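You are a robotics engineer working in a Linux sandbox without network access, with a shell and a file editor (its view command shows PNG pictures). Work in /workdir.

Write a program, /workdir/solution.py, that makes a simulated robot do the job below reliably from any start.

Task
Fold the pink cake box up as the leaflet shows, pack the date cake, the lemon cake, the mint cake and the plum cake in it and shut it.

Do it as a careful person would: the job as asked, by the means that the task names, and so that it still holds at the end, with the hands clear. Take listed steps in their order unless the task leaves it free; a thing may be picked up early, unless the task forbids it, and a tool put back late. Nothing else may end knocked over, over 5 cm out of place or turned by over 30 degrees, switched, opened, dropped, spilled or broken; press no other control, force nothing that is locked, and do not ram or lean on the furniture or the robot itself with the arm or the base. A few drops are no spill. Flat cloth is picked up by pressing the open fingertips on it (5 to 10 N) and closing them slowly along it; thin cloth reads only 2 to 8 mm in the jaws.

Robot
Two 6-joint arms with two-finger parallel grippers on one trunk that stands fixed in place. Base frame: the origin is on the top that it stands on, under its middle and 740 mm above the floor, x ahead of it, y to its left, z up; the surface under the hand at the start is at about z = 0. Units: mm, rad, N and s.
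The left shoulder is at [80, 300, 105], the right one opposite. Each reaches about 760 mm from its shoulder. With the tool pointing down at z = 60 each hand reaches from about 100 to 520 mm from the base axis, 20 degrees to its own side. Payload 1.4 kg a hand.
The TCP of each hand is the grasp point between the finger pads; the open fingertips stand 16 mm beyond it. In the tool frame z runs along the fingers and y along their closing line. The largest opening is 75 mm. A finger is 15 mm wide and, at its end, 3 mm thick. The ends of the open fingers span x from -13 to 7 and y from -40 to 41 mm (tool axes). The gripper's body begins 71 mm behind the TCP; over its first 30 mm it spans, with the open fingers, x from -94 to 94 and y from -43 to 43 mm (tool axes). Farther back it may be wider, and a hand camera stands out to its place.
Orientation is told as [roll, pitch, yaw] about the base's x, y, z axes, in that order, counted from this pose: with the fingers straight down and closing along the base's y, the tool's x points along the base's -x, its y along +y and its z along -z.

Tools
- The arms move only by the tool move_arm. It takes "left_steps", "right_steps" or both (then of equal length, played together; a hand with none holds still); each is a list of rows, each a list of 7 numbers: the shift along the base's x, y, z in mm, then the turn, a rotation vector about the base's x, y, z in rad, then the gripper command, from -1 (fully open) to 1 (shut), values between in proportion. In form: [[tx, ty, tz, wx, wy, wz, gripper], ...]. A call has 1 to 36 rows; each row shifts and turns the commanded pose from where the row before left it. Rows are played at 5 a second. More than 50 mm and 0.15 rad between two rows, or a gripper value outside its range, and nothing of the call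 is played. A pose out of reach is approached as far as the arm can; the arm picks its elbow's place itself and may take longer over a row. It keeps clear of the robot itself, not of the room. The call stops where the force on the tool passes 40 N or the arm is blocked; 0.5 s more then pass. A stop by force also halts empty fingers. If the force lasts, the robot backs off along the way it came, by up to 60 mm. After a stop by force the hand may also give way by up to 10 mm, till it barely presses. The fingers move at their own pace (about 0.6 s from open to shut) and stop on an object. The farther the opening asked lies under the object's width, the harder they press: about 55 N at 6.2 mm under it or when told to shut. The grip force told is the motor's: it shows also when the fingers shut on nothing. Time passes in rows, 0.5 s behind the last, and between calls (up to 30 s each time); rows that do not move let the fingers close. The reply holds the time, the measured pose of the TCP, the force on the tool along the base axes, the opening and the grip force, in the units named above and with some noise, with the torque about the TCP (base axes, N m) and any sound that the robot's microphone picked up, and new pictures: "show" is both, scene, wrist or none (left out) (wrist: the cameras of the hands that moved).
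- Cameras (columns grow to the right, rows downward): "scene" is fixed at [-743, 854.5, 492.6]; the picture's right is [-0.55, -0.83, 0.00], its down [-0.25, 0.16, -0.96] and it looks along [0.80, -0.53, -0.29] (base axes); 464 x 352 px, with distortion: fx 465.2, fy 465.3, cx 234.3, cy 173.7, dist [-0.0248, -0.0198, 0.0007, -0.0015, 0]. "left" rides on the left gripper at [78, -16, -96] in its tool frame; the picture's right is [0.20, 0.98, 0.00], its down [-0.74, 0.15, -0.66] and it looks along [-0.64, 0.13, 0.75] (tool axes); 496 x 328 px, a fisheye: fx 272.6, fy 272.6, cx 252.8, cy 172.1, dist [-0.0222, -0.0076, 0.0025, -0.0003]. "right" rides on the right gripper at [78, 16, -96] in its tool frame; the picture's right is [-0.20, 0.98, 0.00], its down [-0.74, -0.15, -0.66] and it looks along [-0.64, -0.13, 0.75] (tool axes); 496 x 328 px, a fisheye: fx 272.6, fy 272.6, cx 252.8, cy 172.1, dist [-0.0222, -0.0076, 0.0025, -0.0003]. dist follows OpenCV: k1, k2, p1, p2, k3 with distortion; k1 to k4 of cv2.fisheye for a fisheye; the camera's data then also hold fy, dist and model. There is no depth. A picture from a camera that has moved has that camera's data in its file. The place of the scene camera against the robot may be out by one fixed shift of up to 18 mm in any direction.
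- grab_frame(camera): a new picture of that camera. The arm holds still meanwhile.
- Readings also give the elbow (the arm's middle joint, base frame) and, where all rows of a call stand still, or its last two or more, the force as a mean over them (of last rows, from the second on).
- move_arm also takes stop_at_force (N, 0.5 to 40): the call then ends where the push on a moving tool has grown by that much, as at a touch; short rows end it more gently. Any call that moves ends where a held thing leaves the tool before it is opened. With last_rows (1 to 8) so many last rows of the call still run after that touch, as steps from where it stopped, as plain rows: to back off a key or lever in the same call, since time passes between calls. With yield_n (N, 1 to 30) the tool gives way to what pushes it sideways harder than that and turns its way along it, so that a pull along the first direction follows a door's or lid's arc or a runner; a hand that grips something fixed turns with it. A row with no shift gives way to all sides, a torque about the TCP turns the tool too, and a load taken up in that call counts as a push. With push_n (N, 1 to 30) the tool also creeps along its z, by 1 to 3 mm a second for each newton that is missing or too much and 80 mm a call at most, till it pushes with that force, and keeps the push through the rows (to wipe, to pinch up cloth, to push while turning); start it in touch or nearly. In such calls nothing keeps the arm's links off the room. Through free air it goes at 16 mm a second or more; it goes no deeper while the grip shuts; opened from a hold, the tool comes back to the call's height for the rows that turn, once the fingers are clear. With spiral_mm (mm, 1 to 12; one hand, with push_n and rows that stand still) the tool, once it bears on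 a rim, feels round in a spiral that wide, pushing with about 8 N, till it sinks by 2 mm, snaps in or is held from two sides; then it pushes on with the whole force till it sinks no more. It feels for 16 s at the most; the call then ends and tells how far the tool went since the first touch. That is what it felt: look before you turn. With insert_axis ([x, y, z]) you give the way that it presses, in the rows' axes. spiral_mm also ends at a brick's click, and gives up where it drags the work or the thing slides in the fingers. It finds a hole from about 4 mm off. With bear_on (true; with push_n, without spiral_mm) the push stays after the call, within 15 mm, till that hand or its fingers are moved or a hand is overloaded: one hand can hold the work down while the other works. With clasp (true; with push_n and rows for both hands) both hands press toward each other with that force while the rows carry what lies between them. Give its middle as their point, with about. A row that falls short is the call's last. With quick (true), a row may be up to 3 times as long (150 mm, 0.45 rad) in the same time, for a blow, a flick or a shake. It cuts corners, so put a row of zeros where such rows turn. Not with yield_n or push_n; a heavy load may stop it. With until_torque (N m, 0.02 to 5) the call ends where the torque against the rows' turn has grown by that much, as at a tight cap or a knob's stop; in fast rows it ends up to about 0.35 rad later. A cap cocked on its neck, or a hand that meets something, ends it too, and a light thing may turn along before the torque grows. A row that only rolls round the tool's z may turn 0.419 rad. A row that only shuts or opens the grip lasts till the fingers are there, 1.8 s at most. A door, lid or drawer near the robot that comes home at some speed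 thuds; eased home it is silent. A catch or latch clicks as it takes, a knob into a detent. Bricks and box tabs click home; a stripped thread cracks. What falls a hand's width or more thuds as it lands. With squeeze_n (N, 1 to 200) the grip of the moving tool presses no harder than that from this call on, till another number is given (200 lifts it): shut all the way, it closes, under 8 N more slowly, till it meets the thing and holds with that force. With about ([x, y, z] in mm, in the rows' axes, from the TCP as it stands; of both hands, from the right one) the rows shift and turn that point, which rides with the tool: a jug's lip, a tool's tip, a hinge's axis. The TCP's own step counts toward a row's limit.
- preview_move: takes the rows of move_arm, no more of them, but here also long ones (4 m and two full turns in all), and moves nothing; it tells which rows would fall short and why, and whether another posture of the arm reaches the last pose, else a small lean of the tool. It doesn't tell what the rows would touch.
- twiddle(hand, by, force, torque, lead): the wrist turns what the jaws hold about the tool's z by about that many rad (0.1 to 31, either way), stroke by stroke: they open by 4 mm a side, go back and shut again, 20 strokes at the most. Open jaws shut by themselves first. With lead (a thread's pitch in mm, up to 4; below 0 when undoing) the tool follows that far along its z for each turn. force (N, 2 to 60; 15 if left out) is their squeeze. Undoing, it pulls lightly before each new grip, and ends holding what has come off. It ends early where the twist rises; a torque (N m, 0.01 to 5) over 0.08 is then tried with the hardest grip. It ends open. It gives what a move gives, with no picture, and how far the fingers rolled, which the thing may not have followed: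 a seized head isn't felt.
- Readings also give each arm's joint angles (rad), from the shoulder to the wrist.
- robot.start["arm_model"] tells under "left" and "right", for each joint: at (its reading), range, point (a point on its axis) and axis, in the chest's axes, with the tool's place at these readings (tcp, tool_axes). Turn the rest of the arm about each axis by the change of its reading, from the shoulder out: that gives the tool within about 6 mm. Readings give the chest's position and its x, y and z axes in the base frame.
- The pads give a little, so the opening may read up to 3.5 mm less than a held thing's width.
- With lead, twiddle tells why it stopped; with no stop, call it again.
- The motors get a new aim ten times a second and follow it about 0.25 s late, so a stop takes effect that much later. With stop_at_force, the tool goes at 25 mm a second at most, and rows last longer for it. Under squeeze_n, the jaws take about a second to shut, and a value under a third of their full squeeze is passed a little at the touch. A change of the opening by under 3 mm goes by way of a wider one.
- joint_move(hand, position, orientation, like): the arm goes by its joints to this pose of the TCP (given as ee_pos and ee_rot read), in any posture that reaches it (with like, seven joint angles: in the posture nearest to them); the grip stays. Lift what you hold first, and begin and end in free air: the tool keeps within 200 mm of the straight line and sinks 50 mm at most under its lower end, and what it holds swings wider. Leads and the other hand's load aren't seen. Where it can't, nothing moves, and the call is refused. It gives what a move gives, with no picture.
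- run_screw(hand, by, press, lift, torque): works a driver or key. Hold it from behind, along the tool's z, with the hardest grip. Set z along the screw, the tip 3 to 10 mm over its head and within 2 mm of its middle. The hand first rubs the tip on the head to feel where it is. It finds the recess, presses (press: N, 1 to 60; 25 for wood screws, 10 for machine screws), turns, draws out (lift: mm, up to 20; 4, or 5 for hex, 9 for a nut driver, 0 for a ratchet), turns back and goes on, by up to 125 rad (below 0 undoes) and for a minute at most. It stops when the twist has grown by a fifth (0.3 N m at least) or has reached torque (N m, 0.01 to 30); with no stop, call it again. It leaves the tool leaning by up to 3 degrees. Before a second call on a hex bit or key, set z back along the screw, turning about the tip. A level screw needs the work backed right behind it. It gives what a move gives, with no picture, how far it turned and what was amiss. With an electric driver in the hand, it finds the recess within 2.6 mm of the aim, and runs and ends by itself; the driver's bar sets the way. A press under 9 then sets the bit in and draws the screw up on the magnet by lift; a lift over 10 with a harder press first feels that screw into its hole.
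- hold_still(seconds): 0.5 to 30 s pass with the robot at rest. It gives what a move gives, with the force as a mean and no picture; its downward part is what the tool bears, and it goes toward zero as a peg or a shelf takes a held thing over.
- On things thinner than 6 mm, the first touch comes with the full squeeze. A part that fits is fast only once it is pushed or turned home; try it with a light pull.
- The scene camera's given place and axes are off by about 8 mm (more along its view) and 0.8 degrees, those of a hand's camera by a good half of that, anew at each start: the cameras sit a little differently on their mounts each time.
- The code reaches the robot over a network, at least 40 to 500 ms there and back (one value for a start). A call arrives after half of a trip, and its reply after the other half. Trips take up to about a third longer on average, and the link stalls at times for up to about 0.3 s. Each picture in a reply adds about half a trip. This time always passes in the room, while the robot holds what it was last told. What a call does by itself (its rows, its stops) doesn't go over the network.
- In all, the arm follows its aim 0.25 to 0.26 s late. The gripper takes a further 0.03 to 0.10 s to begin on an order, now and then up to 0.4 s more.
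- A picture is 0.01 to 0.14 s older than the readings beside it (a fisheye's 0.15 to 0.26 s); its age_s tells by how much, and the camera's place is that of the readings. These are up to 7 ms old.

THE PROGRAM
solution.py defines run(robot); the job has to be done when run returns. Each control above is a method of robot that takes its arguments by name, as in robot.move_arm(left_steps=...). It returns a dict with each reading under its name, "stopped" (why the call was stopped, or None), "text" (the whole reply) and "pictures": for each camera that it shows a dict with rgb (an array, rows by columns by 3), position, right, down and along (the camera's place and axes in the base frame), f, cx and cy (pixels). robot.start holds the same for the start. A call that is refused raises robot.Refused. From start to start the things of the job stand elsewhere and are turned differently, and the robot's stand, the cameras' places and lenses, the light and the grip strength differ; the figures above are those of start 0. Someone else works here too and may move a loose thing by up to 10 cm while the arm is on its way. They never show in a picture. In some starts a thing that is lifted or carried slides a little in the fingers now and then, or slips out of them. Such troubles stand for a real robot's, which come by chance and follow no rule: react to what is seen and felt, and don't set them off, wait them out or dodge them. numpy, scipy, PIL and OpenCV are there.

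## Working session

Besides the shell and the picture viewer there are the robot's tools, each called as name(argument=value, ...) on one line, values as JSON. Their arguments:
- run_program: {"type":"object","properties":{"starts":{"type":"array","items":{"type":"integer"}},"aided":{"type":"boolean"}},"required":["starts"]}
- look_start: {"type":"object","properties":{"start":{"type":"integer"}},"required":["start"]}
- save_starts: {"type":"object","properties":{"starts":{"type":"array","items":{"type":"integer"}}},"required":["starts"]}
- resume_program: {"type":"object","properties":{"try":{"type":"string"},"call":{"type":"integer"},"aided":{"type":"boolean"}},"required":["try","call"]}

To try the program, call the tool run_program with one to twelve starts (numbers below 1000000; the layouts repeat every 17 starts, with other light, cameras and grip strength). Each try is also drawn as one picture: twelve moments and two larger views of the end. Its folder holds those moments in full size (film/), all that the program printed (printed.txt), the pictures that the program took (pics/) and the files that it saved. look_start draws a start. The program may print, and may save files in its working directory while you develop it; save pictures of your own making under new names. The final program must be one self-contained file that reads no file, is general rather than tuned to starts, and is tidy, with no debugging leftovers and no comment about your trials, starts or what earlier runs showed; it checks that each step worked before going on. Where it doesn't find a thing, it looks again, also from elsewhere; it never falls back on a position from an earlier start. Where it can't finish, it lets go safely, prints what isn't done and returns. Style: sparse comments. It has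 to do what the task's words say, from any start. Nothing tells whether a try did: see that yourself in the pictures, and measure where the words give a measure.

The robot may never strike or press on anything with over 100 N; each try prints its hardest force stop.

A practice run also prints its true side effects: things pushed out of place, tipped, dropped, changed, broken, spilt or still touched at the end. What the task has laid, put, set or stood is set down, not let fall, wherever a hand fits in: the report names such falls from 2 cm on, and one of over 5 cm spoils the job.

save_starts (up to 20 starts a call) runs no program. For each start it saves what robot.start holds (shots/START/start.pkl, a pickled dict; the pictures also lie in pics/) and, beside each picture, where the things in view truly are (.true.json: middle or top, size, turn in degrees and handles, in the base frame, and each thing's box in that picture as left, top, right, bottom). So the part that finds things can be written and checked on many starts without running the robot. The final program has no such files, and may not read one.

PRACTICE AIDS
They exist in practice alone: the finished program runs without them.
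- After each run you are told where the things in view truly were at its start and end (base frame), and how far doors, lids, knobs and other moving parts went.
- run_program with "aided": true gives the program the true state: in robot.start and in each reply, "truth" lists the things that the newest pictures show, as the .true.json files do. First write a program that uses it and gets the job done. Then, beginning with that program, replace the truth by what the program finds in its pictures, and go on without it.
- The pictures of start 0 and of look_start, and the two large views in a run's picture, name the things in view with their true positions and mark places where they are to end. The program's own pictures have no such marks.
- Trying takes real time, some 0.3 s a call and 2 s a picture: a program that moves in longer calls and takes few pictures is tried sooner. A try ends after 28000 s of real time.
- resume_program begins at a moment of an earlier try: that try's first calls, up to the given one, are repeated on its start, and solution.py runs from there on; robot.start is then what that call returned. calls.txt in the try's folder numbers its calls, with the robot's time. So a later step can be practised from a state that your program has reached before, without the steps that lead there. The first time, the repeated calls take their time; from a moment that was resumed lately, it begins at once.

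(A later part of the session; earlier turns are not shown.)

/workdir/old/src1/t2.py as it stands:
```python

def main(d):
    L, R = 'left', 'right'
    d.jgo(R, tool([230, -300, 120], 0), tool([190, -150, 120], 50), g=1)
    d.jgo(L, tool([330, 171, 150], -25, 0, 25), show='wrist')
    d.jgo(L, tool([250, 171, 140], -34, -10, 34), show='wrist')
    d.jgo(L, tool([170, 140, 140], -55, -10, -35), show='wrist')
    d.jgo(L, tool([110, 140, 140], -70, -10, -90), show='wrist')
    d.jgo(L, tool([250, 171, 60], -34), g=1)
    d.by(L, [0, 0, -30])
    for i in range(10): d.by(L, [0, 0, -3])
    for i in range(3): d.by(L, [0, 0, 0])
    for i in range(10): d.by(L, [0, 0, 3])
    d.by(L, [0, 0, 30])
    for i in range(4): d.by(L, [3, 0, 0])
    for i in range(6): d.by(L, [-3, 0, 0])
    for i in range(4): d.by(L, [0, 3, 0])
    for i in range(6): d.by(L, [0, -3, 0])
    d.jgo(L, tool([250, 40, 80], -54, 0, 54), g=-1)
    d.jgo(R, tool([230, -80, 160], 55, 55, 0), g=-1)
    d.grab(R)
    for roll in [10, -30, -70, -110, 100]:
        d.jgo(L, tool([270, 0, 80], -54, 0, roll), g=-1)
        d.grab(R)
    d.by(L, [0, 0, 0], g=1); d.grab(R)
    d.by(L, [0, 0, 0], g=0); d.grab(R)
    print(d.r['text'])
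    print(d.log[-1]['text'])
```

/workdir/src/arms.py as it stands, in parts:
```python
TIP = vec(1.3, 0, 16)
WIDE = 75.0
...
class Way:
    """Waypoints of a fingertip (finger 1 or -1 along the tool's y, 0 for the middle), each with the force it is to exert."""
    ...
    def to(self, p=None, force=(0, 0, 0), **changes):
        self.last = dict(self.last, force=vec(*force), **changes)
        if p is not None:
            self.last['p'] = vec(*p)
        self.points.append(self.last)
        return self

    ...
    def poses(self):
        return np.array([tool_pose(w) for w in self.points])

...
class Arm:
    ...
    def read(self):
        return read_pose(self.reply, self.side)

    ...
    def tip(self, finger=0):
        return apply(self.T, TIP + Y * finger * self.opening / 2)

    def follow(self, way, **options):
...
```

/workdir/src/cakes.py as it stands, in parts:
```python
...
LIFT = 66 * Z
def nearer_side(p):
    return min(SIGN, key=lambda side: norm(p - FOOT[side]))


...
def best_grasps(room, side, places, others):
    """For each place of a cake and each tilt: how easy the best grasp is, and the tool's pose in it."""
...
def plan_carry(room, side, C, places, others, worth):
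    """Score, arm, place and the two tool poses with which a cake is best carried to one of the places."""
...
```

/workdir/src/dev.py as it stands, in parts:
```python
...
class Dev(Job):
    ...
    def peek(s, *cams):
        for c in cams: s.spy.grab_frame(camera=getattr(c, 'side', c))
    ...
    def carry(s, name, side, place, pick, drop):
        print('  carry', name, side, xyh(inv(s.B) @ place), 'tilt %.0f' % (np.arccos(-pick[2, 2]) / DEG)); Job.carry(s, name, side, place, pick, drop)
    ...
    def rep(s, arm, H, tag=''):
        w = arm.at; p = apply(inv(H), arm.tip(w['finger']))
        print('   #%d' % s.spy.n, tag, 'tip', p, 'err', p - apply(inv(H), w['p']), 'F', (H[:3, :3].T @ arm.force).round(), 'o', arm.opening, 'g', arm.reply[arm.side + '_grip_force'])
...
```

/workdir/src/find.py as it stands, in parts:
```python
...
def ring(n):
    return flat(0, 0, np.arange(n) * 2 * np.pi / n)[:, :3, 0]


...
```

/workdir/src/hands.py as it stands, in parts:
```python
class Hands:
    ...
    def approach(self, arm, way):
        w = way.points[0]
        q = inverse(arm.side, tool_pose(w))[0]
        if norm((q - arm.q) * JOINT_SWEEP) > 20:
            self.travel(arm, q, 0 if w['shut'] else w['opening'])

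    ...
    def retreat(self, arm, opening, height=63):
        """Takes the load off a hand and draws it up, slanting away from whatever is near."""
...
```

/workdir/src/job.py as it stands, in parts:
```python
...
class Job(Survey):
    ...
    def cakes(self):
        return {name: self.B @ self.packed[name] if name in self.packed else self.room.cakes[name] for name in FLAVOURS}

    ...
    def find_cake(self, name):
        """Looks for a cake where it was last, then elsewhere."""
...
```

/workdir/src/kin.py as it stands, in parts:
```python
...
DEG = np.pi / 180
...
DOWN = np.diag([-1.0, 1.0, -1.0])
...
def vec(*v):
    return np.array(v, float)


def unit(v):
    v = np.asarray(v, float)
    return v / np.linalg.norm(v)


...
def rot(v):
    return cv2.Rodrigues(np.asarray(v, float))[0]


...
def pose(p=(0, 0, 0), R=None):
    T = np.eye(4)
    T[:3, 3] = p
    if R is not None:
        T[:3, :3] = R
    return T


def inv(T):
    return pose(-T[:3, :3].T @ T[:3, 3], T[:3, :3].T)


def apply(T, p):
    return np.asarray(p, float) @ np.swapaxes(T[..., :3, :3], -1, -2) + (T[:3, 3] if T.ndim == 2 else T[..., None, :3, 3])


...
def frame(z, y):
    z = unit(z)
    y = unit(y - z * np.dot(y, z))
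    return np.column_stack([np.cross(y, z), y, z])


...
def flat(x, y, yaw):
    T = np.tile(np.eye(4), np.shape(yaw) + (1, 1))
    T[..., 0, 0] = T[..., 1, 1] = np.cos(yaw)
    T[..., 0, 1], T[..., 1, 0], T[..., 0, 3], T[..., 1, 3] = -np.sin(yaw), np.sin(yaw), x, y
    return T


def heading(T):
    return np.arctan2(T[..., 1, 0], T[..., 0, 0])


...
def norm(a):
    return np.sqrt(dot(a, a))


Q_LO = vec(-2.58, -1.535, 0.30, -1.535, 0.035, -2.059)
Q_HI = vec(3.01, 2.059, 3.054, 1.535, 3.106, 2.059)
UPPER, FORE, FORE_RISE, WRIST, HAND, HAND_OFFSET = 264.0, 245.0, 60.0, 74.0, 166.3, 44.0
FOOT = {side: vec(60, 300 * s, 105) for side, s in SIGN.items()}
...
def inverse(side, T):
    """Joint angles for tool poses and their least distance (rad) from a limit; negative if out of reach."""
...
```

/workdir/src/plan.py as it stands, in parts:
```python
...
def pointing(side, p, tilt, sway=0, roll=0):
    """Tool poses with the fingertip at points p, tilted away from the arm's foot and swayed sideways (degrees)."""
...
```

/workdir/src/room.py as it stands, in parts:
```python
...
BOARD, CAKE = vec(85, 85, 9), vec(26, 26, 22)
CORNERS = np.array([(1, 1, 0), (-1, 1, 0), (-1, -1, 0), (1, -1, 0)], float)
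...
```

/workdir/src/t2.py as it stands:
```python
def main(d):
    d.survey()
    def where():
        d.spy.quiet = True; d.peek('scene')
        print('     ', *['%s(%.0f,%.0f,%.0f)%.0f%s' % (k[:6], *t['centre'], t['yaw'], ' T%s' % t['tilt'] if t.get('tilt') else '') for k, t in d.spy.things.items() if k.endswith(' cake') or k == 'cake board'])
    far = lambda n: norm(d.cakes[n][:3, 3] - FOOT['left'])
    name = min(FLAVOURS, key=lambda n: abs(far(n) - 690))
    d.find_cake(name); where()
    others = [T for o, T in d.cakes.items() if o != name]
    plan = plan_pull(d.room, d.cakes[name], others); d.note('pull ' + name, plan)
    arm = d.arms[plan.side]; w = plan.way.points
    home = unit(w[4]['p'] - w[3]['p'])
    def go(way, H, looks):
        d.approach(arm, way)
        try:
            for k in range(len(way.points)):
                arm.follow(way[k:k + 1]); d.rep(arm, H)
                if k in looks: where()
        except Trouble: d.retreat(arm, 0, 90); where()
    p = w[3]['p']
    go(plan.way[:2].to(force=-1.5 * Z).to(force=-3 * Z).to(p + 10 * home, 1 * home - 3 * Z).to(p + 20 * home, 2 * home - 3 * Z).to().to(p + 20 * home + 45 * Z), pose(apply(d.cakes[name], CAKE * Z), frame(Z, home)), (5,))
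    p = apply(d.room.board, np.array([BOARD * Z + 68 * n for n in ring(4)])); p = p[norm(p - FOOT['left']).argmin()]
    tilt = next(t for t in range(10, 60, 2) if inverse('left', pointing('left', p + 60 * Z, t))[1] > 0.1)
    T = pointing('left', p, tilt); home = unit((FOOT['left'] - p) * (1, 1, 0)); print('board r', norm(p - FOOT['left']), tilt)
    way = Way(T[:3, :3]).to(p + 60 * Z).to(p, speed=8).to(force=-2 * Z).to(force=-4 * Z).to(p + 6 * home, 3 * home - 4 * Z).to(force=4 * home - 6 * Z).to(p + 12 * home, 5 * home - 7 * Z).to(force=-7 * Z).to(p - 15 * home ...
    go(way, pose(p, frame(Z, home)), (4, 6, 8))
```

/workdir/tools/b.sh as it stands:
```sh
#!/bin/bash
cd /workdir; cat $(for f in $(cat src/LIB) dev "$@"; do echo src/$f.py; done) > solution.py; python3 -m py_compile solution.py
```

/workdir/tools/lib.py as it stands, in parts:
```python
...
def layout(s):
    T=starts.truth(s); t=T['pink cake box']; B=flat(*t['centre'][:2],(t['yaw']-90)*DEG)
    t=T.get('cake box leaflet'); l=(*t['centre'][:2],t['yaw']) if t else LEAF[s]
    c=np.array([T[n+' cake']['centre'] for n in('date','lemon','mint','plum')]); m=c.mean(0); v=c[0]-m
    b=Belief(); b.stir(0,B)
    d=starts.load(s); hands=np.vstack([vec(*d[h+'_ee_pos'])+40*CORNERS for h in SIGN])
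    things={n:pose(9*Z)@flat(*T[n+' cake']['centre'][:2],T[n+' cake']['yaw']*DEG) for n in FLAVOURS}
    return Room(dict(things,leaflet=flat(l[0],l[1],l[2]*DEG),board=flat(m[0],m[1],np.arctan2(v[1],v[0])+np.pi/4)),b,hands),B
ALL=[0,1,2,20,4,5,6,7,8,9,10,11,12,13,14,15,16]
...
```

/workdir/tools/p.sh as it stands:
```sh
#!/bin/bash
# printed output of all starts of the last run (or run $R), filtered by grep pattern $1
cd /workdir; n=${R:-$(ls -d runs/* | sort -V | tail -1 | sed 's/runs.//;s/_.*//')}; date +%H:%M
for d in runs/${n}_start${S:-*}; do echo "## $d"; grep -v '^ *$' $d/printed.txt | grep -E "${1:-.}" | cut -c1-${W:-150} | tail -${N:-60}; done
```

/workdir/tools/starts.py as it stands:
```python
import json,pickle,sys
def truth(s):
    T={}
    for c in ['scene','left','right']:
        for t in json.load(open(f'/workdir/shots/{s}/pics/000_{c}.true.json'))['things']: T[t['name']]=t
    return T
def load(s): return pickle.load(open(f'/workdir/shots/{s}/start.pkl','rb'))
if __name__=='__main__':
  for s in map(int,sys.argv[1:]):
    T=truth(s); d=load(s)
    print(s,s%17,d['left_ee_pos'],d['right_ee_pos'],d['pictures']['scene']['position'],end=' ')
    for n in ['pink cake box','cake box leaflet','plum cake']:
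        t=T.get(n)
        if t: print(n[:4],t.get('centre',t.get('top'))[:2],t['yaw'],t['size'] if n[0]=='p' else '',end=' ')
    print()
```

```bash
cd /workdir && W=170 tools/p.sh | grep -v ' see \|[0-9] cake [a-z]* (' 
```

```text
06:45
## runs/112_start15
   #0 truth box (299,209,9)
      date c(778,272,20)-173 lemon (688,267,20)-177 mint c(692,177,20)-173 plum c(782,182,20)175 cake b(735,225,5)-177
pull date (780,273,4) left 58 80 4 
   #35  tip [ 0.5  2.8 28.4] err [  0.5   5.8 -19.6] F [ 0. -3.  1.] o 0.0 g 43.3
   #36  tip [-0.1 -1.6  3.5] err [-0.1  1.4  0.5] F [ 0. -0. -1.] o 0.0 g 43.5
   #37  tip [ 0.4 -3.4  4.5] err [ 0.4 -0.4  1.5] F [ 1. -3. -2.] o 0.0 g 43.8
   #38  tip [ 1.5 -3.9  5.3] err [ 1.5 -0.9  2.3] F [ 1. -5. -3.] o 0.0 g 43.7
   #39  tip [-1.7  6.4  5.7] err [-1.7 -0.6  2.7] F [ 0.  5. -3.] o 0.0 g 43.7
   #40  tip [-0.1 16.3  6.4] err [-0.1 -0.7  3.4] F [-2.  6. -2.] o 0.0 g 43.7
      date c(777,272,20)-173 lemon (688,267,20)-177 mint c(692,177,20)-173 plum c(782,182,20)175 cake b(735,225,5)-177
   #42  tip [-1.6 17.7  3. ] err [-1.6  0.7  0. ] F [-1.  1. -1.] o 0.0 g 43.5
   #43  tip [-1.  20.1 35.8] err [ -1.    3.1 -12.2] F [-0. -2.  1.] o 0.0 g 44.0
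board r 610.1420554641485 36
   #45  tip [ 0.9 -0.5 69.5] err [ 0.9 -0.5  9.5] F [ 1. -5.  2.] o 0.0 g 43.6
   #46  tip [2.3 0.9 4.4] err [2.3 0.9 4.4] F [ 1. -1. -1.] o 0.0 g 43.5
   #47  tip [0.2 1.5 6.4] err [0.2 1.5 6.4] F [ 0. -0. -2.] o 0.0 g 43.4
   #48  tip [-0.2  1.   6.7] err [-0.2  1.   6.7] F [ 0. -6. -2.] o 0.0 g 43.4
   #49  tip [-0.6 16.1 -2.4] err [-0.6 10.1 -2.4] F [ 1.  2. -4.] o 0.0 g 43.8
      date c(776,272,20)-173 lemon (688,267,20)-177 mint c(692,177,20)-173 plum c(782,182,20)175 cake b(735,225,5)-177
   #51  tip [-0.7 15.9 -0.9] err [-0.7  9.9 -0.9] F [ 0.  3. -5.] o 0.0 g 43.5
   #52  tip [ 1.2 15.7 -0.2] err [ 1.2  3.7 -0.2] F [ 0.  8. -7.] o 0.0 g 43.8
      date c(776,272,20)-173 lemon (688,267,20)-177 mint c(692,177,20)-173 plum c(782,182,20)175 cake b(735,225,5)-177
   #54  tip [-0.5 17.1 -2. ] err [-0.5  5.1 -2. ] F [-0. -1. -7.] o 0.0 g 43.7
   #55  tip [ 0.8 19.6 -3.4] err [ 0.8 34.6 -3.4] F [ -0. -10.  -9.] o 0.0 g 43.4
      date c(776,272,20)-173 lemon (688,267,20)-177 mint c(692,177,20)-173 plum c(782,182,20)175 cake b(735,225,5)-177
   #57  tip [-0.6 -0.5  2.6] err [-0.6 14.5  2.6] F [ 1. -3. -1.] o 0.0 g 43.8
   #58  tip [ 0.3  0.3 64.5] err [0.3 0.3 4.5] F [-1. -2.  2.] o 0.0 g 44.3
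```

```bash
cd /workdir && python3 - <<'E'
s=open('src/t2.py').read()
a=s.index("    far = lambda")
s=s[:a]+'''    arm = d.L
    def go(way, H, looks):
        d.approach(arm, way)
        try:
            for k in range(len(way.points)):
                arm.follow(way[k:k + 1]); d.rep(arm, H)
                if k in looks: where()
        except Trouble: d.retreat(arm, 0, 90); where()
    d.find_cake('lemon'); where()
    p = np.mean([C[:3, 3] for C in d.cakes.values()], 0)
    tilt = next(t for t in range(10, 60, 2) if inverse('left', pointing('left', p + 60 * Z, t))[1] > 0.1)
    T = pointing('left', p, tilt); home = unit((FOOT['left'] - p) * (1, 1, 0)); print('board r', norm(p - FOOT['left']), tilt)
    way = Way(T[:3, :3]).to(p + 60 * Z).to(p, speed=8).to(force=-14 * Z)
    for f in 3, 6, 9, 12, 15: way.to(force=f * home - 14 * Z)
    go(way.to(force=-7 * Z).to().to(p + 60 * Z), pose(p, frame(Z, home)), (3, 4, 5, 6, 7))
    n = d.room.board[:3, :3] @ ring(4).T; n = n.T[np.argmax(n.T @ np.cross(Z, home))]; p = d.room.board[:3, 3] + 85 * n + 4 * Z
    T = pointing('left', p, tilt + 6)
    way = Way(T[:3, :3]).to(p + 20 * n + 60 * Z).to(p + 20 * n, speed=8)
    for k in 5, -5, -15, -25: way.to(p + k * n)
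    go(way.to(p + 20 * n).to(p + 20 * n + 60 * Z), pose(p, frame(Z, -n)), (3, 4, 5))
'''
open('src/t2.py','w').write(s.replace("k.endswith(' cake') or k","k"))
E
tools/b.sh t2; python3 - <<'E'
exec(open('/workdir/tools/lib.py').read())
for t in 30,36,42,46,50,54,58,64,70:
    r=np.arange(500,800.); p=FOOT['left']*(1,1,0)+r[:,None]*X+22*Z
    m=inverse('left',pointing('left',p,t))[1]; print(t,r[m>0.02].max(),r[m>0.1].max(),end=' | ')
print(UPPER,FORE,WRIST,HAND,HAND_OFFSET,Q_LO,Q_HI)
for s in ALL:
    room,B=layout(s); side=nearer_side(room.board[:3,3]); f=FOOT[side]
    print(s,side[0],*['%d/%d'%(norm((C[:3,3]-f)[:2]),((heading(C)-np.arctan2(*(C[:3,3]-f)[1::-1]))/DEG+45)%90-45) for C in [room.board,*room.cakes.values()]])
E
```

```text
30 597.0 592.0 | 36 625.0 621.0 | 42 653.0 649.0 | 46 671.0 666.0 | 50 688.0 683.0 | 54 704.0 700.0 | 58 719.0 715.0 | 64 739.0 735.0 | 70 757.0 753.0 | 264.0 245.0 74.0 166.3 44.0 [-2.58 -1.53  0.3  -1.53  0.04 -2.06] [3.01 2.06 3.05 1.53 3.11 2.06]
0 l 468/-37 464/-41 406/-36 481/-26 532/43
1 l 581/24 642/31 607/19 522/26 562/23
2 l 615/-24 596/-27 556/-23 640/-16 675/-35
20 r 524/19 467/20 500/26 582/26 555/5
4 l 557/22 584/21 499/20 537/33 617/17
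5 l 615/-38 552/-33 626/-32 679/-34 611/38
6 l 586/-9 639/-9 551/-15 535/-2 624/-13
7 l 590/-12 558/-13 538/-8 626/-2 644/-22
8 l 559/-34 551/-37 496/-33 573/-24 622/-43
9 l 580/11 634/19 618/7 528/12 548/9
10 l 577/-21 554/-23 518/-18 605/-11 636/-31
11 l 632/-5 675/3 682/-8 593/-5 584/-9
12 l 565/-12 534/-14 512/-8 601/-3 620/-23
13 r 546/22 574/20 488/19 526/32 605/16
14 l 620/-15 676/-14 591/-20 565/-8 654/-18
15 l 679/9 718/9 628/6 643/18 731/4
16 l 690/-37 684/-38 627/-36 701/-27 753/44
```

run_program(starts=[0], aided=true)

```text
start 0: the program ran to its end; ended at 120 s after 60 calls; force stops 0; side effects: none; picture: runs/113_start0/film.png
truly, at the start (base frame, mm): pink cake box middle [216.0, 151.0, 2.0], turned 114.0 degrees; date cake middle [523.0, 265.0, 20.0], turned -136.0 degrees; lemon cake middle [455.0, 206.0, 20.0], turned -140.0 degrees; mint cake middle [513.0, 138.0, 20.0], turned -136.0 degrees; plum cake middle [582.0, 196.0, 20.0], turned -148.0 degrees; pink cake box inner wall middle [366.0, 219.0, 2.0], turned to 0.0 degrees (shut 90.0, open 0.0); cake box leaflet middle [375.0, -181.0, 133.0], turned 167.0 degrees; pink cake box wall top middle [342.0, 208.0, 2.0], turned to -0.0 degrees (shut 90.0, open 0.0); pink cake box right front ear middle [275.0, 294.0, 2.0], turned to -0.0 degrees (shut 90.0, open 0.0); pink cake box front wall middle [317.0, 197.0, 2.0], turned to -0.0 degrees (shut 90.0, open 0.0); cake board middle [518.0, 201.0, 5.0], turned -140.0 degrees; pink cake box left front ear middle [362.0, 102.0, 2.0], turned to -0.0 degrees (shut 90.0, open 0.0); pink cake box right side middle [172.0, 248.0, 2.0], turned to 0.0 degrees (shut 90.0, open 0.0); pink cake box left side middle [259.0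, 55.0, 2.0], turned to 0.0 degrees (shut 90.0, open 0.0); pink cake box right back ear middle [72.0, 202.0, 2.0], turned to 0.0 degrees (shut 90.0, open 0.0); pink cake box left back ear middle [159.0, 10.0, 2.0], turned to 0.0 degrees (shut 90.0, open 0.0)
truly, at the end (base frame, mm): pink cake box middle [171.0, 144.0, 2.0], turned 118.0 degrees; date cake middle [537.0, 281.0, 20.0], turned -135.0 degrees; pink cake box inside top [170.0, 144.0, 3.0], turned 118.0 degrees; lemon cake middle [446.0, 218.0, 20.0], turned -139.0 degrees; mint cake middle [527.0, 155.0, 20.0], turned -136.0 degrees; plum cake middle [594.0, 214.0, 20.0], turned -147.0 degrees; pink cake box left front ear middle [320.0, 105.0, 2.0], turned to 0.0 degrees (shut 90.0, open 0.0); cake board middle [531.0, 219.0, 5.0], turned -139.0 degrees; pink cake box left side middle [221.0, 51.0, 2.0], turned to 0.1 degrees (shut 90.0, open 0.0); pink cake box inner wall middle [317.0, 223.0, 2.0], turned to -0.0 degrees (shut 90.0, open 0.0); pink cake box wall top middle [293.0, 210.0, 2.0], turned to -0.0 degrees (shut 90.0, open 0.0); pink cake box front wall middle [269.0, 197.0, 2.0], turned to 0.0 degrees (shut 90.0, open 0.0); cake box leaflet middle [376.0, -179.0, 133.0], turned 167.0 degrees; pink cake box left back ear middle [124.0, -1.0, 2.0], turned to 0.0 degrees (shut 90.0, open 0.0); pink cake box right front ear middle [220.0, 291.0, 2.0], turned to 0.1 degrees (shut 90.0, open 0.0); pink cake box back wall middle [74.0, 92.0, 2.0], turned to 0.0 degrees (shut 90.0, open 0.0)
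truly, parts that move: pink cake box inner wall turns from 90 (shut) to 0 (open) degrees: 0 at the start, 0 to 0 on the way, -0 at the end; pink cake box wall top turns from 90 (shut) to 0 (open) degrees: -0 at the start, -0 to -0 on the way, -0 at the end; pink cake box right front ear turns from 90 (shut) to 0 (open) degrees: -0 at the start, -0 to 0.1 on the way, 0.1 at the end; pink cake box front wall turns from 90 (shut) to 0 (open) degrees: -0 at the start, -0 to -0 on the way, 0 at the end; pink cake box left front ear turns from 90 (shut) to 0 (open) degrees: -0 at the start, -0 to -0 on the way, 0 at the end; pink cake box right side turns from 90 (shut) to 0 (open) degrees: 0 at the start, 0 to 0 on the way, 0 at the end; pink cake box left side turns from 90 (shut) to 0 (open) degrees: 0 at the start, 0 to 0.1 on the way, 0.1 at the end; pink cake box right back ear turns from 90 (shut) to 0 (open) degrees: 0 at the start, 0 to 0 on the way, 0 at the end
```

```bash
cd /workdir && W=170 tools/p.sh | grep -v ' see \|[0-9] cake [a-z]* (' 
```

```text
06:48
## runs/113_start0
   #0 truth box (216,151,24)
      cake b(518,201,5)-140
board r 472.39650126060263 10
   #33  tip [-0.3  3.1 49.7] err [ -0.3   3.1 -10.3] F [-0. -1. -1.] o 0.0 g 37.7
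   #34  tip [ 0.8  2.5 -1.2] err [ 0.8  2.5 -1.2] F [ 0. -0. -2.] o 0.0 g 37.5
   #35  tip [-0.3  0.7  0.8] err [-0.3  0.7  0.8] F [ -1.  -1. -12.] o 0.0 g 37.3
   #36  tip [1.5 0.3 1.1] err [1.5 0.3 1.1] F [  0.   2. -13.] o 0.0 g 37.7
      cake b(518,201,5)-140
   #38  tip [-0.9 -1.3  1.2] err [-0.9 -1.3  1.2] F [ -1.   6. -14.] o 0.0 g 38.0
      cake b(518,201,4)-140
   #40  tip [0.4 7.9 0.3] err [0.4 7.9 0.3] F [  0.   8. -16.] o 0.0 g 37.4
      cake b(518,201,5)-140
   #42  tip [-1.3 48.  -1. ] err [-1.3 48.  -1. ] F [  0.   9. -16.] o 0.0 g 36.8
      cake b(494,206,4)-139
   #44  tip [  0.2 100.7   1.3] err [  0.2 100.7   1.3] F [ -1.   5. -13.] o 0.0 g 37.5
      cake b(463,212,5)-139
   #46  tip [ 0.3 53.3 -0.7] err [ 0.3 53.3 -0.7] F [  0.  -1. -10.] o 0.0 g 37.9
   #47  tip [-1.   3.9 -1.4] err [-1.   3.9 -1.4] F [-0. -0.  1.] o 0.0 g 37.5
   #48  tip [-0.5  1.5 60.2] err [-0.5  1.5  0.2] F [-0. -2.  0.] o 0.0 g 37.2
   #50  tip [ -2.1 -21.3  58.3] err [-2.1 -1.3 -1.7] F [1. 1. 1.] o 0.0 g 37.7
   #51  tip [ -0.1 -16.2   2.8] err [-0.1  3.8  2.8] F [ 0.  1. -0.] o 0.0 g 37.5
   #52  tip [ -1.3 -11.5  -0.9] err [-1.3 -6.5 -0.9] F [2. 3. 1.] o 0.0 g 37.3
   #53  tip [-1.2 -6.5 -0.6] err [ -1.2 -11.5  -0.6] F [2. 3. 0.] o 0.0 g 37.4
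      cake b(515,204,5)-141
   #55  tip [-0.6  5.3 -0. ] err [-0.6 -9.7 -0. ] F [ 1.  3. -0.] o 0.0 g 37.6
      cake b(523,211,5)-140
   #57  tip [-2.2 16.3  0.8] err [-2.2 -8.7  0.8] F [ 2.  3. -0.] o 0.0 g 37.4
      cake b(531,219,5)-139
   #59  tip [ -0.8 -18.3  -1.2] err [-0.8  1.7 -1.2] F [-3. -2.  0.] o 0.0 g 37.5
   #60  tip [  1.1 -19.3  58.9] err [ 1.1  0.7 -1.1] F [1. 0. 1.] o 0.0 g 37.2
```

```bash
cd /workdir && python3 - <<'E'
s=open('src/t2.py').read()
a=s.index("    d.find_cake('lemon')")
s=s[:a]+'''    d.find_cake('lemon'); where()
    C = d.cakes['lemon']; margin, T = best_grasps(d.room, 'left', C[None], [T for o, T in d.cakes.items() if o != 'lemon']); print(margin)
    T = T[0, np.argmax(margin[0] > 4)]; p = apply(T, TIP); home = unit((FOOT['left'] - p) * (1, 1, 0))
    way = Way(T[:3, :3], WIDE).to(p + LIFT).to(p + 35 * Z).to(p, speed=8).to(opening=52).to(shut=True).to().to().to().to().to()
    d.approach(arm, way); arm.follow(way, squeeze_n=30)
    way = way[-1:].to(force=-3 * Z).to(force=-6 * Z).to(force=3 * home - 6 * Z)
    for k in 15, 30, 50, 70: way.to(p + k * home, 3 * home - 6 * Z)
    way.to(force=-6 * Z).to().to(opening=62, shut=False).to(way.last['p'] + LIFT)
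    go(way, pose(p, frame(Z, home)), (4, 5, 7, 11))
'''
open('src/t2.py','w').write(s.replace("if k == 'cake board'","if k in ('lemon cake', 'cake board')"))
E
tools/b.sh t2
```

```text
(no output)
```

run_program(starts=[15], aided=true)

```text
start 15: the program ran to its end; ended at 114 s after 51 calls; force stops 0; side effects: none; picture: runs/114_start15/film.png
truly, at the start (base frame, mm): pink cake box middle [299.0, 209.0, 2.0], turned 99.0 degrees; date cake middle [778.0, 272.0, 20.0], turned -173.0 degrees; pink cake box inside top [298.0, 209.0, 3.0], turned 99.0 degrees; lemon cake middle [688.0, 267.0, 20.0], turned -177.0 degrees; mint cake middle [692.0, 177.0, 20.0], turned -173.0 degrees; plum cake middle [782.0, 182.0, 20.0], turned 175.0 degrees; pink cake box right front ear middle [394.0, 331.0, 2.0], turned to -0.0 degrees (shut 90.0, open 0.0); pink cake box front wall middle [409.0, 226.0, 2.0], turned to -0.0 degrees (shut 90.0, open 0.0); pink cake box wall top middle [436.0, 231.0, 2.0], turned to -0.0 degrees (shut 90.0, open 0.0); pink cake box inner wall middle [462.0, 235.0, 2.0], turned to 0.0 degrees (shut 90.0, open 0.0); pink cake box right side middle [283.0, 313.0, 2.0], turned to 0.0 degrees (shut 90.0, open 0.0); pink cake box left front ear middle [427.0, 122.0, 2.0], turned to -0.0 degrees (shut 90.0, open 0.0); pink cake box left side middle [316.0, 105.0, 2.0], turned to 0.0 degrees (shut 90.0, open 0.0); pink cake box right back ear middle [174.0, 296.0, 2.0], turned to 0.0 degrees (shut 90.0, open 0.0); pink cake box back wall middle [190.0, 191.0, 2.0], turned to -0.0 degrees (shut 90.0, open 0.0); pink cake box left back ear middle [207.0, 87.0, 2.0], turned to 0.0 degrees (shut 90.0, open 0.0)
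truly, at the end (base frame, mm): pink cake box middle [299.0, 209.0, 2.0], turned 99.0 degrees; date cake middle [777.0, 272.0, 20.0], turned -173.0 degrees; pink cake box inside top [298.0, 209.0, 3.0], turned 99.0 degrees; lemon cake middle [616.0, 273.0, 11.0], turned -178.0 degrees; mint cake middle [692.0, 177.0, 20.0], turned -173.0 degrees; plum cake middle [782.0, 182.0, 20.0], turned 175.0 degrees; cake board middle [735.0, 225.0, 5.0], turned -177.0 degrees; pink cake box inner wall middle [462.0, 235.0, 2.0], turned to 0.0 degrees (shut 90.0, open 0.0); pink cake box wall top middle [436.0, 231.0, 2.0], turned to -0.0 degrees (shut 90.0, open 0.0); pink cake box front wall middle [409.0, 226.0, 2.0], turned to -0.0 degrees (shut 90.0, open 0.0); pink cake box left side middle [316.0, 105.0, 2.0], turned to 0.0 degrees (shut 90.0, open 0.0); pink cake box right front ear middle [394.0, 331.0, 2.0], turned to -0.0 degrees (shut 90.0, open 0.0); pink cake box left front ear middle [427.0, 122.0, 2.0], turned to -0.0 degrees (shut 90.0, open 0.0); pink cake box left back ear middle [207.0, 87.0, 2.0], turned to 0.0 degrees (shut 90.0, open 0.0); pink cake box back wall middle [190.0, 191.0, 2.0], turned to -0.0 degrees (shut 90.0, open 0.0); pink cake box right side middle [283.0, 313.0, 2.0], turned to 0.0 degrees (shut 90.0, open 0.0)
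truly, parts that move: pink cake box right front ear turns from 90 (shut) to 0 (open) degrees: -0 at the start, -0 to -0 on the way, -0 at the end; pink cake box front wall turns from 90 (shut) to 0 (open) degrees: -0 at the start, -0 to -0 on the way, -0 at the end; pink cake box wall top turns from 90 (shut) to 0 (open) degrees: -0 at the start, -0 to -0 on the way, -0 at the end; pink cake box inner wall turns from 90 (shut) to 0 (open) degrees: 0 at the start, 0 to 0 on the way, 0 at the end; pink cake box right side turns from 90 (shut) to 0 (open) degrees: 0 at the start, 0 to 0 on the way, 0 at the end; pink cake box left front ear turns from 90 (shut) to 0 (open) degrees: -0 at the start, -0 to -0 on the way, -0 at the end; pink cake box left side turns from 90 (shut) to 0 (open) degrees: 0 at the start, 0 to 0 on the way, 0 at the end; pink cake box right back ear turns from 90 (shut) to 0 (open) degrees: 0 at the start, 0 to 0 on the way, 0 at the end
```

```bash
cd /workdir && W=170 tools/p.sh | grep -v ' see \|[0-9] cake [a-z]* (' 
```

```text
06:52
## runs/114_start15
   #0 truth box (299,209,9)
      lemon (688,267,20)-177 cake b(735,225,5)-177
[[-366.9 -514.3 -346.3 -207.8 -103.   -12.    24.8   16.2]]
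   #36  tip [ 0.8  3.7 -7.1] err [ 0.8  3.7 -7.1] F [ 0. -1.  2.] o 51.4 g 28.0
   #37  tip [ 0.6  4.7 -6.1] err [ 0.6  4.7 -6.1] F [-0. -4. -0.] o 51.4 g 28.5
   #38  tip [ 0.8  2.9 -3.1] err [ 0.8  2.9 -3.1] F [-0.  2. -6.] o 51.4 g 27.7
   #39  tip [ 0.8  2.2 -2.3] err [ 0.8  2.2 -2.3] F [ 0.  4. -8.] o 51.4 g 27.9
   #40  tip [ 0.5 12.2 -3.7] err [ 0.5 -2.8 -3.7] F [-0.  3. -7.] o 51.4 g 28.5
      lemon (675,273,20)-178 cake b(735,225,5)-177
   #42  tip [ 0.1 27.2 -2.9] err [ 0.1 -2.8 -2.9] F [-0.  6. -7.] o 51.4 g 27.9
      lemon (660,273,20)-178 cake b(735,225,5)-177
   #44  tip [ 0.4 47.9 -3.5] err [ 0.4 -2.1 -3.5] F [-0.  4. -6.] o 51.4 g 28.2
   #45  tip [  0.5  77.7 -13.2] err [  0.5   7.7 -13.2] F [ 0.  2. -7.] o 51.6 g 29.3
      lemon (610,275,11)-178 cake b(735,225,5)-177
   #47  tip [  0.6  80.2 -15.2] err [  0.6  10.2 -15.2] F [-0. -1. -1.] o 51.3 g 28.0
   #48  tip [ -2.   75.8 -10.3] err [ -2.    5.8 -10.3] F [-1.  1.  2.] o 51.3 g 27.9
   #49  tip [ 0.3 71.1 -7. ] err [ 0.3  1.1 -7. ] F [-0.  2.  1.] o 62.3 g 0.0
   #50  tip [ 2.1 71.2 58.4] err [ 2.1  1.2 -7.6] F [-0. -1.  2.] o 62.3 g 0.1
      lemon (616,273,11)-178 cake b(735,225,5)-177
```

```bash
cd /workdir && python3 - <<'E'
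s=open('src/t2.py').read()
a=s.index("    d.find_cake('lemon')")
s=s[:a]+'''    d.find_cake('date'); where()
    p = apply(d.cakes['date'], CAKE * Z); home = unit((FOOT['left'] - p) * (1, 1, 0))
    for roll in 30, -30:
        T = pointing('left', p, 58, 0, roll)
        if apply(T, vec(78, -16, -96))[2] > apply(T, vec(78, 16, -96))[2]: break
    f = 1 if T[2, 1] > 0 else -1; p = p + 4 * Z + 8 * home - f * 10 * unit(T[:3, 1] * (1, 1, 0)); print(roll, f, T[:3, 1])
    way = Way(T[:3, :3], 36, f).to(p + 35 * Z).to(p, speed=8).to(force=-1.5 * Z).to(force=-2.5 * Z)
    for k in 12, 24: way.to(p + k * home, home - 2.5 * Z)
    go(way.to().to(way.last['p'] + 45 * Z), pose(p, frame(Z, home)), (3, 4, 5))
    p = np.mean([C[:3, 3] for C in d.cakes.values()], 0); n = d.room.board[:3, :3] @ CORNERS.T; n = n.T[np.argmax(n.T @ home)]; p = p * (1, 1, 0) + 73 * n + 3 * Z; n = unit(n)
    R = flat(0, 0, np.arctan2(-n[1], -n[0]))[:3, :3] @ rot(-46 * DEG * Y) @ DOWN
    way = Way(R, WIDE).to(p + 50 * Z).to(p, speed=8).to(force=-2 * Z); print(inverse('left', way.poses())[1])
    d.approach(arm, way); arm.follow(way.to(force=-2 * Z, shut=True).to(force=-2 * Z).to(force=-2 * Z).to(force=-2 * Z).to(force=-2 * Z).to(force=-2 * Z), squeeze_n=20); d.peek(arm)
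    way = way[-1:]
    for k in 15, 30: way.to(p + k * home, home - Z)
    go(way.to(opening=WIDE, shut=False).to(way.last['p'] + LIFT), pose(p, frame(Z, home)), (0, 1, 2))
'''
open('src/t2.py','w').write(s.replace("'lemon cake'","'date cake'").replace("if k in looks: where()","if k in looks: where()\n                if k == looks[0]: d.peek(arm)").replace("        d.approach(arm, way)\n        try","        if not way.points[0]['shut']: d.approach(arm, way)\n        try"))
E
tools/b.sh t2
```

```text
(no output)
```

run_program(starts=[15], aided=true)

```text
start 15: the program ran to its end; ended at 131 s after 57 calls; force stops 1, the hardest at 40 N; side effects: none; picture: runs/115_start15/film.png
truly, at the start (base frame, mm): pink cake box middle [299.0, 209.0, 2.0], turned 99.0 degrees; date cake middle [778.0, 272.0, 20.0], turned -173.0 degrees; pink cake box inside top [298.0, 209.0, 3.0], turned 99.0 degrees; lemon cake middle [688.0, 267.0, 20.0], turned -177.0 degrees; mint cake middle [692.0, 177.0, 20.0], turned -173.0 degrees; plum cake middle [782.0, 182.0, 20.0], turned 175.0 degrees; pink cake box right front ear middle [394.0, 331.0, 2.0], turned to -0.0 degrees (shut 90.0, open 0.0); pink cake box front wall middle [409.0, 226.0, 2.0], turned to -0.0 degrees (shut 90.0, open 0.0); pink cake box wall top middle [436.0, 231.0, 2.0], turned to -0.0 degrees (shut 90.0, open 0.0); pink cake box inner wall middle [462.0, 235.0, 2.0], turned to 0.0 degrees (shut 90.0, open 0.0); pink cake box right side middle [283.0, 313.0, 2.0], turned to 0.0 degrees (shut 90.0, open 0.0); pink cake box left front ear middle [427.0, 122.0, 2.0], turned to -0.0 degrees (shut 90.0, open 0.0); pink cake box left side middle [316.0, 105.0, 2.0], turned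 to 0.0 degrees (shut 90.0, open 0.0); pink cake box right back ear middle [174.0, 296.0, 2.0], turned to 0.0 degrees (shut 90.0, open 0.0); pink cake box back wall middle [190.0, 191.0, 2.0], turned to -0.0 degrees (shut 90.0, open 0.0); pink cake box left back ear middle [207.0, 87.0, 2.0], turned to 0.0 degrees (shut 90.0, open 0.0)
truly, at the end (base frame, mm): pink cake box middle [299.0, 209.0, 2.0], turned 99.0 degrees; date cake middle [788.0, 269.0, 20.0], turned -176.0 degrees; pink cake box inside top [298.0, 209.0, 3.0], turned 99.0 degrees; lemon cake middle [724.0, 245.0, 20.0], turned -179.0 degrees; mint cake middle [699.0, 177.0, 20.0], turned -175.0 degrees; plum cake middle [788.0, 179.0, 20.0], turned 172.0 degrees; cake board middle [744.0, 221.0, 5.0], turned -179.0 degrees; pink cake box left lid wing middle [98.0, 80.0, 2.0], turned to 0.0 degrees (shut 90.0, open 0.0); pink cake box inner wall middle [462.0, 235.0, 2.0], turned to 0.0 degrees (shut 90.0, open 0.0); pink cake box left back ear middle [207.0, 87.0, 2.0], turned to 0.0 degrees (shut 90.0, open 0.0); pink cake box wall top middle [436.0, 231.0, 2.0], turned to -0.0 degrees (shut 90.0, open 0.0); pink cake box lid middle [86.0, 175.0, 2.0], turned to 0.0 degrees (shut 90.0, open 0.0); pink cake box front wall middle [409.0, 226.0, 2.0], turned to -0.0 degrees (shut 90.0, open 0.0); pink cake box lid flap middle [-14.0, 159.0, 2.0], turned to 0.0 degrees (shut 90.0, open 0.0); pink cake box right front ear middle [394.0, 331.0, 2.0], turned to -0.0 degrees (shut 90.0, open 0.0); pink cake box back wall middle [190.0, 191.0, 2.0], turned to -0.0 degrees (shut 90.0, open 0.0)
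truly, parts that move: pink cake box right front ear turns from 90 (shut) to 0 (open) degrees: -0 at the start, -0 to -0 on the way, -0 at the end; pink cake box front wall turns from 90 (shut) to 0 (open) degrees: -0 at the start, -0 to -0 on the way, -0 at the end; pink cake box wall top turns from 90 (shut) to 0 (open) degrees: -0 at the start, -0 to -0 on the way, -0 at the end; pink cake box inner wall turns from 90 (shut) to 0 (open) degrees: 0 at the start, 0 to 0 on the way, 0 at the end; pink cake box right side turns from 90 (shut) to 0 (open) degrees: 0 at the start, 0 to 0 on the way, 0 at the end; pink cake box left front ear turns from 90 (shut) to 0 (open) degrees: -0 at the start, -0 to -0 on the way, -0 at the end; pink cake box left side turns from 90 (shut) to 0 (open) degrees: 0 at the start, 0 to 0 on the way, 0 at the end; pink cake box right back ear turns from 90 (shut) to 0 (open) degrees: 0 at the start, 0 to 0 on the way, 0 at the end
```

```bash
cd /workdir && W=170 tools/p.sh | grep -v ' see \|[0-9] cake [a-z]* (' 
```

```text
06:57
## runs/115_start15
   #0 truth box (299,209,9)
      date c(778,272,20)-173 cake b(735,225,5)-177
30 -1 [-0.2  0.9 -0.4]
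   #35  tip [-1.   0.4 37.1] err [-1.   0.4  2.1] F [ 1. -3.  0.] o 36.0 g 0.0
   #36  tip [-1.3 -0.9  1.6] err [-1.3 -0.9  1.6] F [-0.  3. -1.] o 36.0 g 0.3
   #37  tip [-0.4 -2.2  2.3] err [-0.4 -2.2  2.3] F [ 1. -0. -2.] o 36.1 g 0.8
   #38  tip [-0.3 -2.8  2.8] err [-0.3 -2.8  2.8] F [-0.  4. -4.] o 36.1 g 0.8
      date c(778,272,20)-173 cake b(735,225,5)-177
   #41  tip [-1.5 10.7  2.3] err [-1.5 -1.3  2.3] F [ 1.  2. -2.] o 36.1 g 1.2
      date c(778,272,20)-173 cake b(735,225,5)-177
   #43  tip [-1.2 24.9 -6.3] err [-1.2  0.9 -6.3] F [ 0.  3. -2.] o 36.1 g 0.6
      date c(778,272,20)-173 cake b(735,225,5)-177
   #45  tip [ -0.3  28.7 -13.6] err [ -0.3   4.7 -13.6] F [ 0.  3. -1.] o 36.0 g 0.1
   #46  tip [ 1.1 24.1 35.8] err [ 1.1  0.1 -9.2] F [-0. -4.  1.] o 36.0 g 0.1
[0.1 0.4 0.4]
   #50  tip [-3.3 -6.7 13. ] err [-3.3 -6.7 13. ] F [ 0. -5. -4.] o 0.2 g 0.1
      date c(788,269,20)-176 cake b(744,221,5)-179
   #53  tip [-2.5  8.2 12.6] err [-2.5 -6.8 12.6] F [-1.  5. -4.] o 0.2 g 0.1
      date c(788,269,20)-176 cake b(744,221,5)-179
   #55 stopped in row 2 (left hand): the force on the tool passed its limit at 40 N (the readings are from after the stop)
      date c(788,269,20)-176 cake b(744,221,5)-179
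```

```bash
cd /workdir && python3 - <<'E'
s=open('src/t2.py').read()
a=s.index("    d.find_cake('date')")
s=s[:a]+'''    p = vec(590, 310, 0); home = unit((FOOT['left'] - p) * (1, 1, 0)); T = pointing('left', p, 66)
    way = Way(T[:3, :3]).to(p + 90 * Z).to(p + 55 * Z, speed=8).to(p + 40 * Z).to(p + 28 * Z).to(p + 16 * Z).to(p + 90 * Z)
    d.approach(arm, way)
    for k in range(len(way.points)):
        arm.follow(way[k:k + 1]); print('cam', (arm.T @ arm.mount)[2, 3].round(1), 'tip', arm.tip()[2].round(1), arm.force)
    way = Way(pointing('left', p, 40)[:3, :3]).to(p + 60 * Z).to(p + 3 * Z, -2 * Z, speed=8).to(p + 90 * Z); go(way, pose(p, frame(Z, home)), (9,))
    for name, spot in ('lemon', (560, 320)), ('mint', (560, 90)):
        d.find_cake(name); C = d.cakes[name]
        d.carry(name, *plan_carry(d.room, 'left', C, flat(*spot, 0)[None], [T for o, T in d.cakes.items() if o != name], np.zeros(1))[1:])
    p = np.mean([d.cakes[n][:3, 3] for n in ('date', 'plum')], 0); home = unit((FOOT['left'] - p) * (1, 1, 0)); p = p + 92 * home
    tilt = next(t for t in range(10, 60, 2) if inverse('left', pointing('left', p + 30 * Z, t))[1] > 0.1)
    T = pointing('left', p, tilt); print('board r', norm(p - FOOT['left']), tilt); H = pose(p, frame(Z, home))
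    way = Way(T[:3, :3], 30).to(p + 30 * Z).to(p + 3 * Z, speed=8).to(force=-4 * Z).to(force=-7 * Z).to(force=3 * home - 7 * Z).to(force=5 * home - 7 * Z).to(force=-7 * Z)
    for n in 9, 10, 11, 12, 13: way.to(force=-n * Z)
    go(way.to().to(p + 30 * Z), H, (5,))
    way = way[:3]; d.approach(arm, way); arm.follow(way)
    for rows in [[0] * 6 + [0.2]] * 25 + [[*map(float, 10 * home), 0, 0, 0, 0.2]] * 7, [[*map(float, 4 * home), 0, 0, 0, 0.2]] * 8:
        try: arm.reply = d.robot.move_arm(left_steps=rows, push_n=12, insert_axis=[0, 0, -1])
        except d.robot.Refused as e: print(e); arm.reply = d.robot.move_arm(left_steps=rows, push_n=12)
        print(apply(inv(H) @ arm.read, TIP), H[:3, :3].T @ arm.force); where()
'''
open('src/t2.py','w').write(s)
E
tools/b.sh t2
```

```text
(no output)
```

run_program(starts=[15], aided=true)

```text
start 15: the program ran to its end; ended at 199 s after 79 calls; force stops 0; side effects: cake box inner is still touched; picture: runs/116_start15/film.png
truly, at the start (base frame, mm): pink cake box middle [299.0, 209.0, 2.0], turned 99.0 degrees; date cake middle [778.0, 272.0, 20.0], turned -173.0 degrees; pink cake box inside top [298.0, 209.0, 3.0], turned 99.0 degrees; lemon cake middle [688.0, 267.0, 20.0], turned -177.0 degrees; mint cake middle [692.0, 177.0, 20.0], turned -173.0 degrees; plum cake middle [782.0, 182.0, 20.0], turned 175.0 degrees; pink cake box right front ear middle [394.0, 331.0, 2.0], turned to -0.0 degrees (shut 90.0, open 0.0); pink cake box front wall middle [409.0, 226.0, 2.0], turned to -0.0 degrees (shut 90.0, open 0.0); pink cake box wall top middle [436.0, 231.0, 2.0], turned to -0.0 degrees (shut 90.0, open 0.0); pink cake box inner wall middle [462.0, 235.0, 2.0], turned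 to 0.0 degrees (shut 90.0, open 0.0); pink cake box right side middle [283.0, 313.0, 2.0], turned to 0.0 degrees (shut 90.0, open 0.0); pink cake box left front ear middle [427.0, 122.0, 2.0], turned to -0.0 degrees (shut 90.0, open 0.0); pink cake box left side middle [316.0, 105.0, 2.0], turned to 0.0 degrees (shut 90.0, open 0.0); pink cake box right back ear middle [174.0, 296.0, 2.0], turned to 0.0 degrees (shut 90.0, open 0.0); pink cake box back wall middle [190.0, 191.0, 2.0], turned to -0.0 degrees (shut 90.0, open 0.0); pink cake box left back ear middle [207.0, 87.0, 2.0], turned to 0.0 degrees (shut 90.0, open 0.0)
truly, at the end (base frame, mm): pink cake box middle [311.0, 210.0, 2.0], turned 99.0 degrees; date cake middle [777.0, 272.0, 20.0], turned -173.0 degrees; pink cake box inside top [309.0, 210.0, 3.0], turned 99.0 degrees; lemon cake middle [570.0, 317.0, 11.0], turned -179.0 degrees; mint cake middle [559.0, 99.0, 11.0], turned 88.0 degrees; plum cake middle [782.0, 182.0, 20.0], turned 175.0 degrees; cake board middle [735.0, 224.0, 5.0], turned -177.0 degrees; pink cake box inner wall middle [474.0, 235.0, 2.0], turned to 0.2 degrees (shut 90.0, open 0.0); pink cake box wall top middle [448.0, 231.0, 2.0], turned to -0.2 degrees (shut 90.0, open 0.0); pink cake box left lid wing middle [108.0, 82.0, 2.0], turned to 0.0 degrees (shut 90.0, open 0.0); pink cake box front wall middle [420.0, 227.0, 2.0], turned to 0.0 degrees (shut 90.0, open 0.0); pink cake box left front ear middle [438.0, 123.0, 2.0], turned to -0.0 degrees (shut 90.0, open 0.0); pink cake box right front ear middle [406.0, 331.0, 2.0], turned to 0.0 degrees (shut 90.0, open 0.0); pink cake box left back ear middle [218.0, 89.0, 2.0], turned to 0.0 degrees (shut 90.0, open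 0.0); pink cake box lid middle [97.0, 177.0, 2.0], turned to 0.0 degrees (shut 90.0, open 0.0); pink cake box lid flap middle [-3.0, 162.0, 2.0], turned to -0.0 degrees (shut 90.0, open 0.0)
truly, parts that move: pink cake box right front ear turns from 90 (shut) to 0 (open) degrees: -0 at the start, -0 to -0 on the way, 0 at the end; pink cake box front wall turns from 90 (shut) to 0 (open) degrees: -0 at the start, -0 to -0 on the way, 0 at the end; pink cake box wall top turns from 90 (shut) to 0 (open) degrees: -0 at the start, -0.4 to -0 on the way, -0.2 at the end; pink cake box inner wall turns from 90 (shut) to 0 (open) degrees: 0 at the start, 0 to 0.5 on the way, 0.2 at the end; pink cake box right side turns from 90 (shut) to 0 (open) degrees: 0 at the start, 0 to 0 on the way, 0 at the end; pink cake box left front ear turns from 90 (shut) to 0 (open) degrees: -0 at the start, -0 to -0 on the way, -0 at the end; pink cake box left side turns from 90 (shut) to 0 (open) degrees: 0 at the start, 0 to 0 on the way, 0 at the end; pink cake box right back ear turns from 90 (shut) to 0 (open) degrees: 0 at the start, 0 to 0 on the way, 0 at the end
```

```bash
cd /workdir && N=90 W=200 tools/p.sh | grep -v ' see \|[0-9] cake [a-z]* (' | sed 's/ err .*F / F /'
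```

```text
07:03
## runs/116_start15
   #0 truth box (299,209,9)
cam 65.4 tip 90.2 [-0.6 -1.  -0.7]
cam 33.4 tip 59.4 [-0.3  0.6 -0.3]
cam 21.9 tip 48.2 [ 0.1  0.1 -0.9]
cam 21.9 tip 52.0 [ 2.2  0.4 -7.9]
cam 22.0 tip 58.5 [  4.8   0.1 -14.3]
cam 66.8 tip 93.1 [0.6 0.4 0.4]
   #39  tip [-1.8 -1.7 63. ] F [ 0. -2.  0.] o 0.0 g 43.7
   #40  tip [ 0.1 10.1  5.3] F [-1. -4. -9.] o 0.0 g 43.5
   #41  tip [ 0.1  2.3 85.2] F [-0. -2.  1.] o 0.0 g 44.1
  carry lemon left (276,68,-9) tilt 46
  carry mint left (240,-159,-9) tilt 50
board r 641.8525093340545 40
   #67  tip [-1.4  4.9 25.3] F [-0.  6.  0.] o 29.8 g 0.0
   #68  tip [-1.6  3.6  3.7] F [ 0.  4. -1.] o 29.8 g 0.0
   #69  tip [1.  1.9 6.5] F [ 1.  1. -6.] o 29.7 g 0.0
   #70  tip [-0.3  0.6  8.8] F [-1.  2. -6.] o 29.8 g 0.1
   #71 stopped in row 1 (left hand): the arm was blocked (hand on something outside)
      date c(778,272,20)-173 cake b(735,224,5)-177
[ 2.4 28.9  2.2] [ 0.9  3.5 -9.5]
      date c(777,272,20)-173 cake b(735,224,5)-177
   #78 stopped in row 8 (left hand): the arm was blocked (hand on something outside)
[ 1.9 46.3 -0.7] [-0.2  0.4  0.6]
      date c(777,272,20)-173 cake b(735,224,5)-177
```

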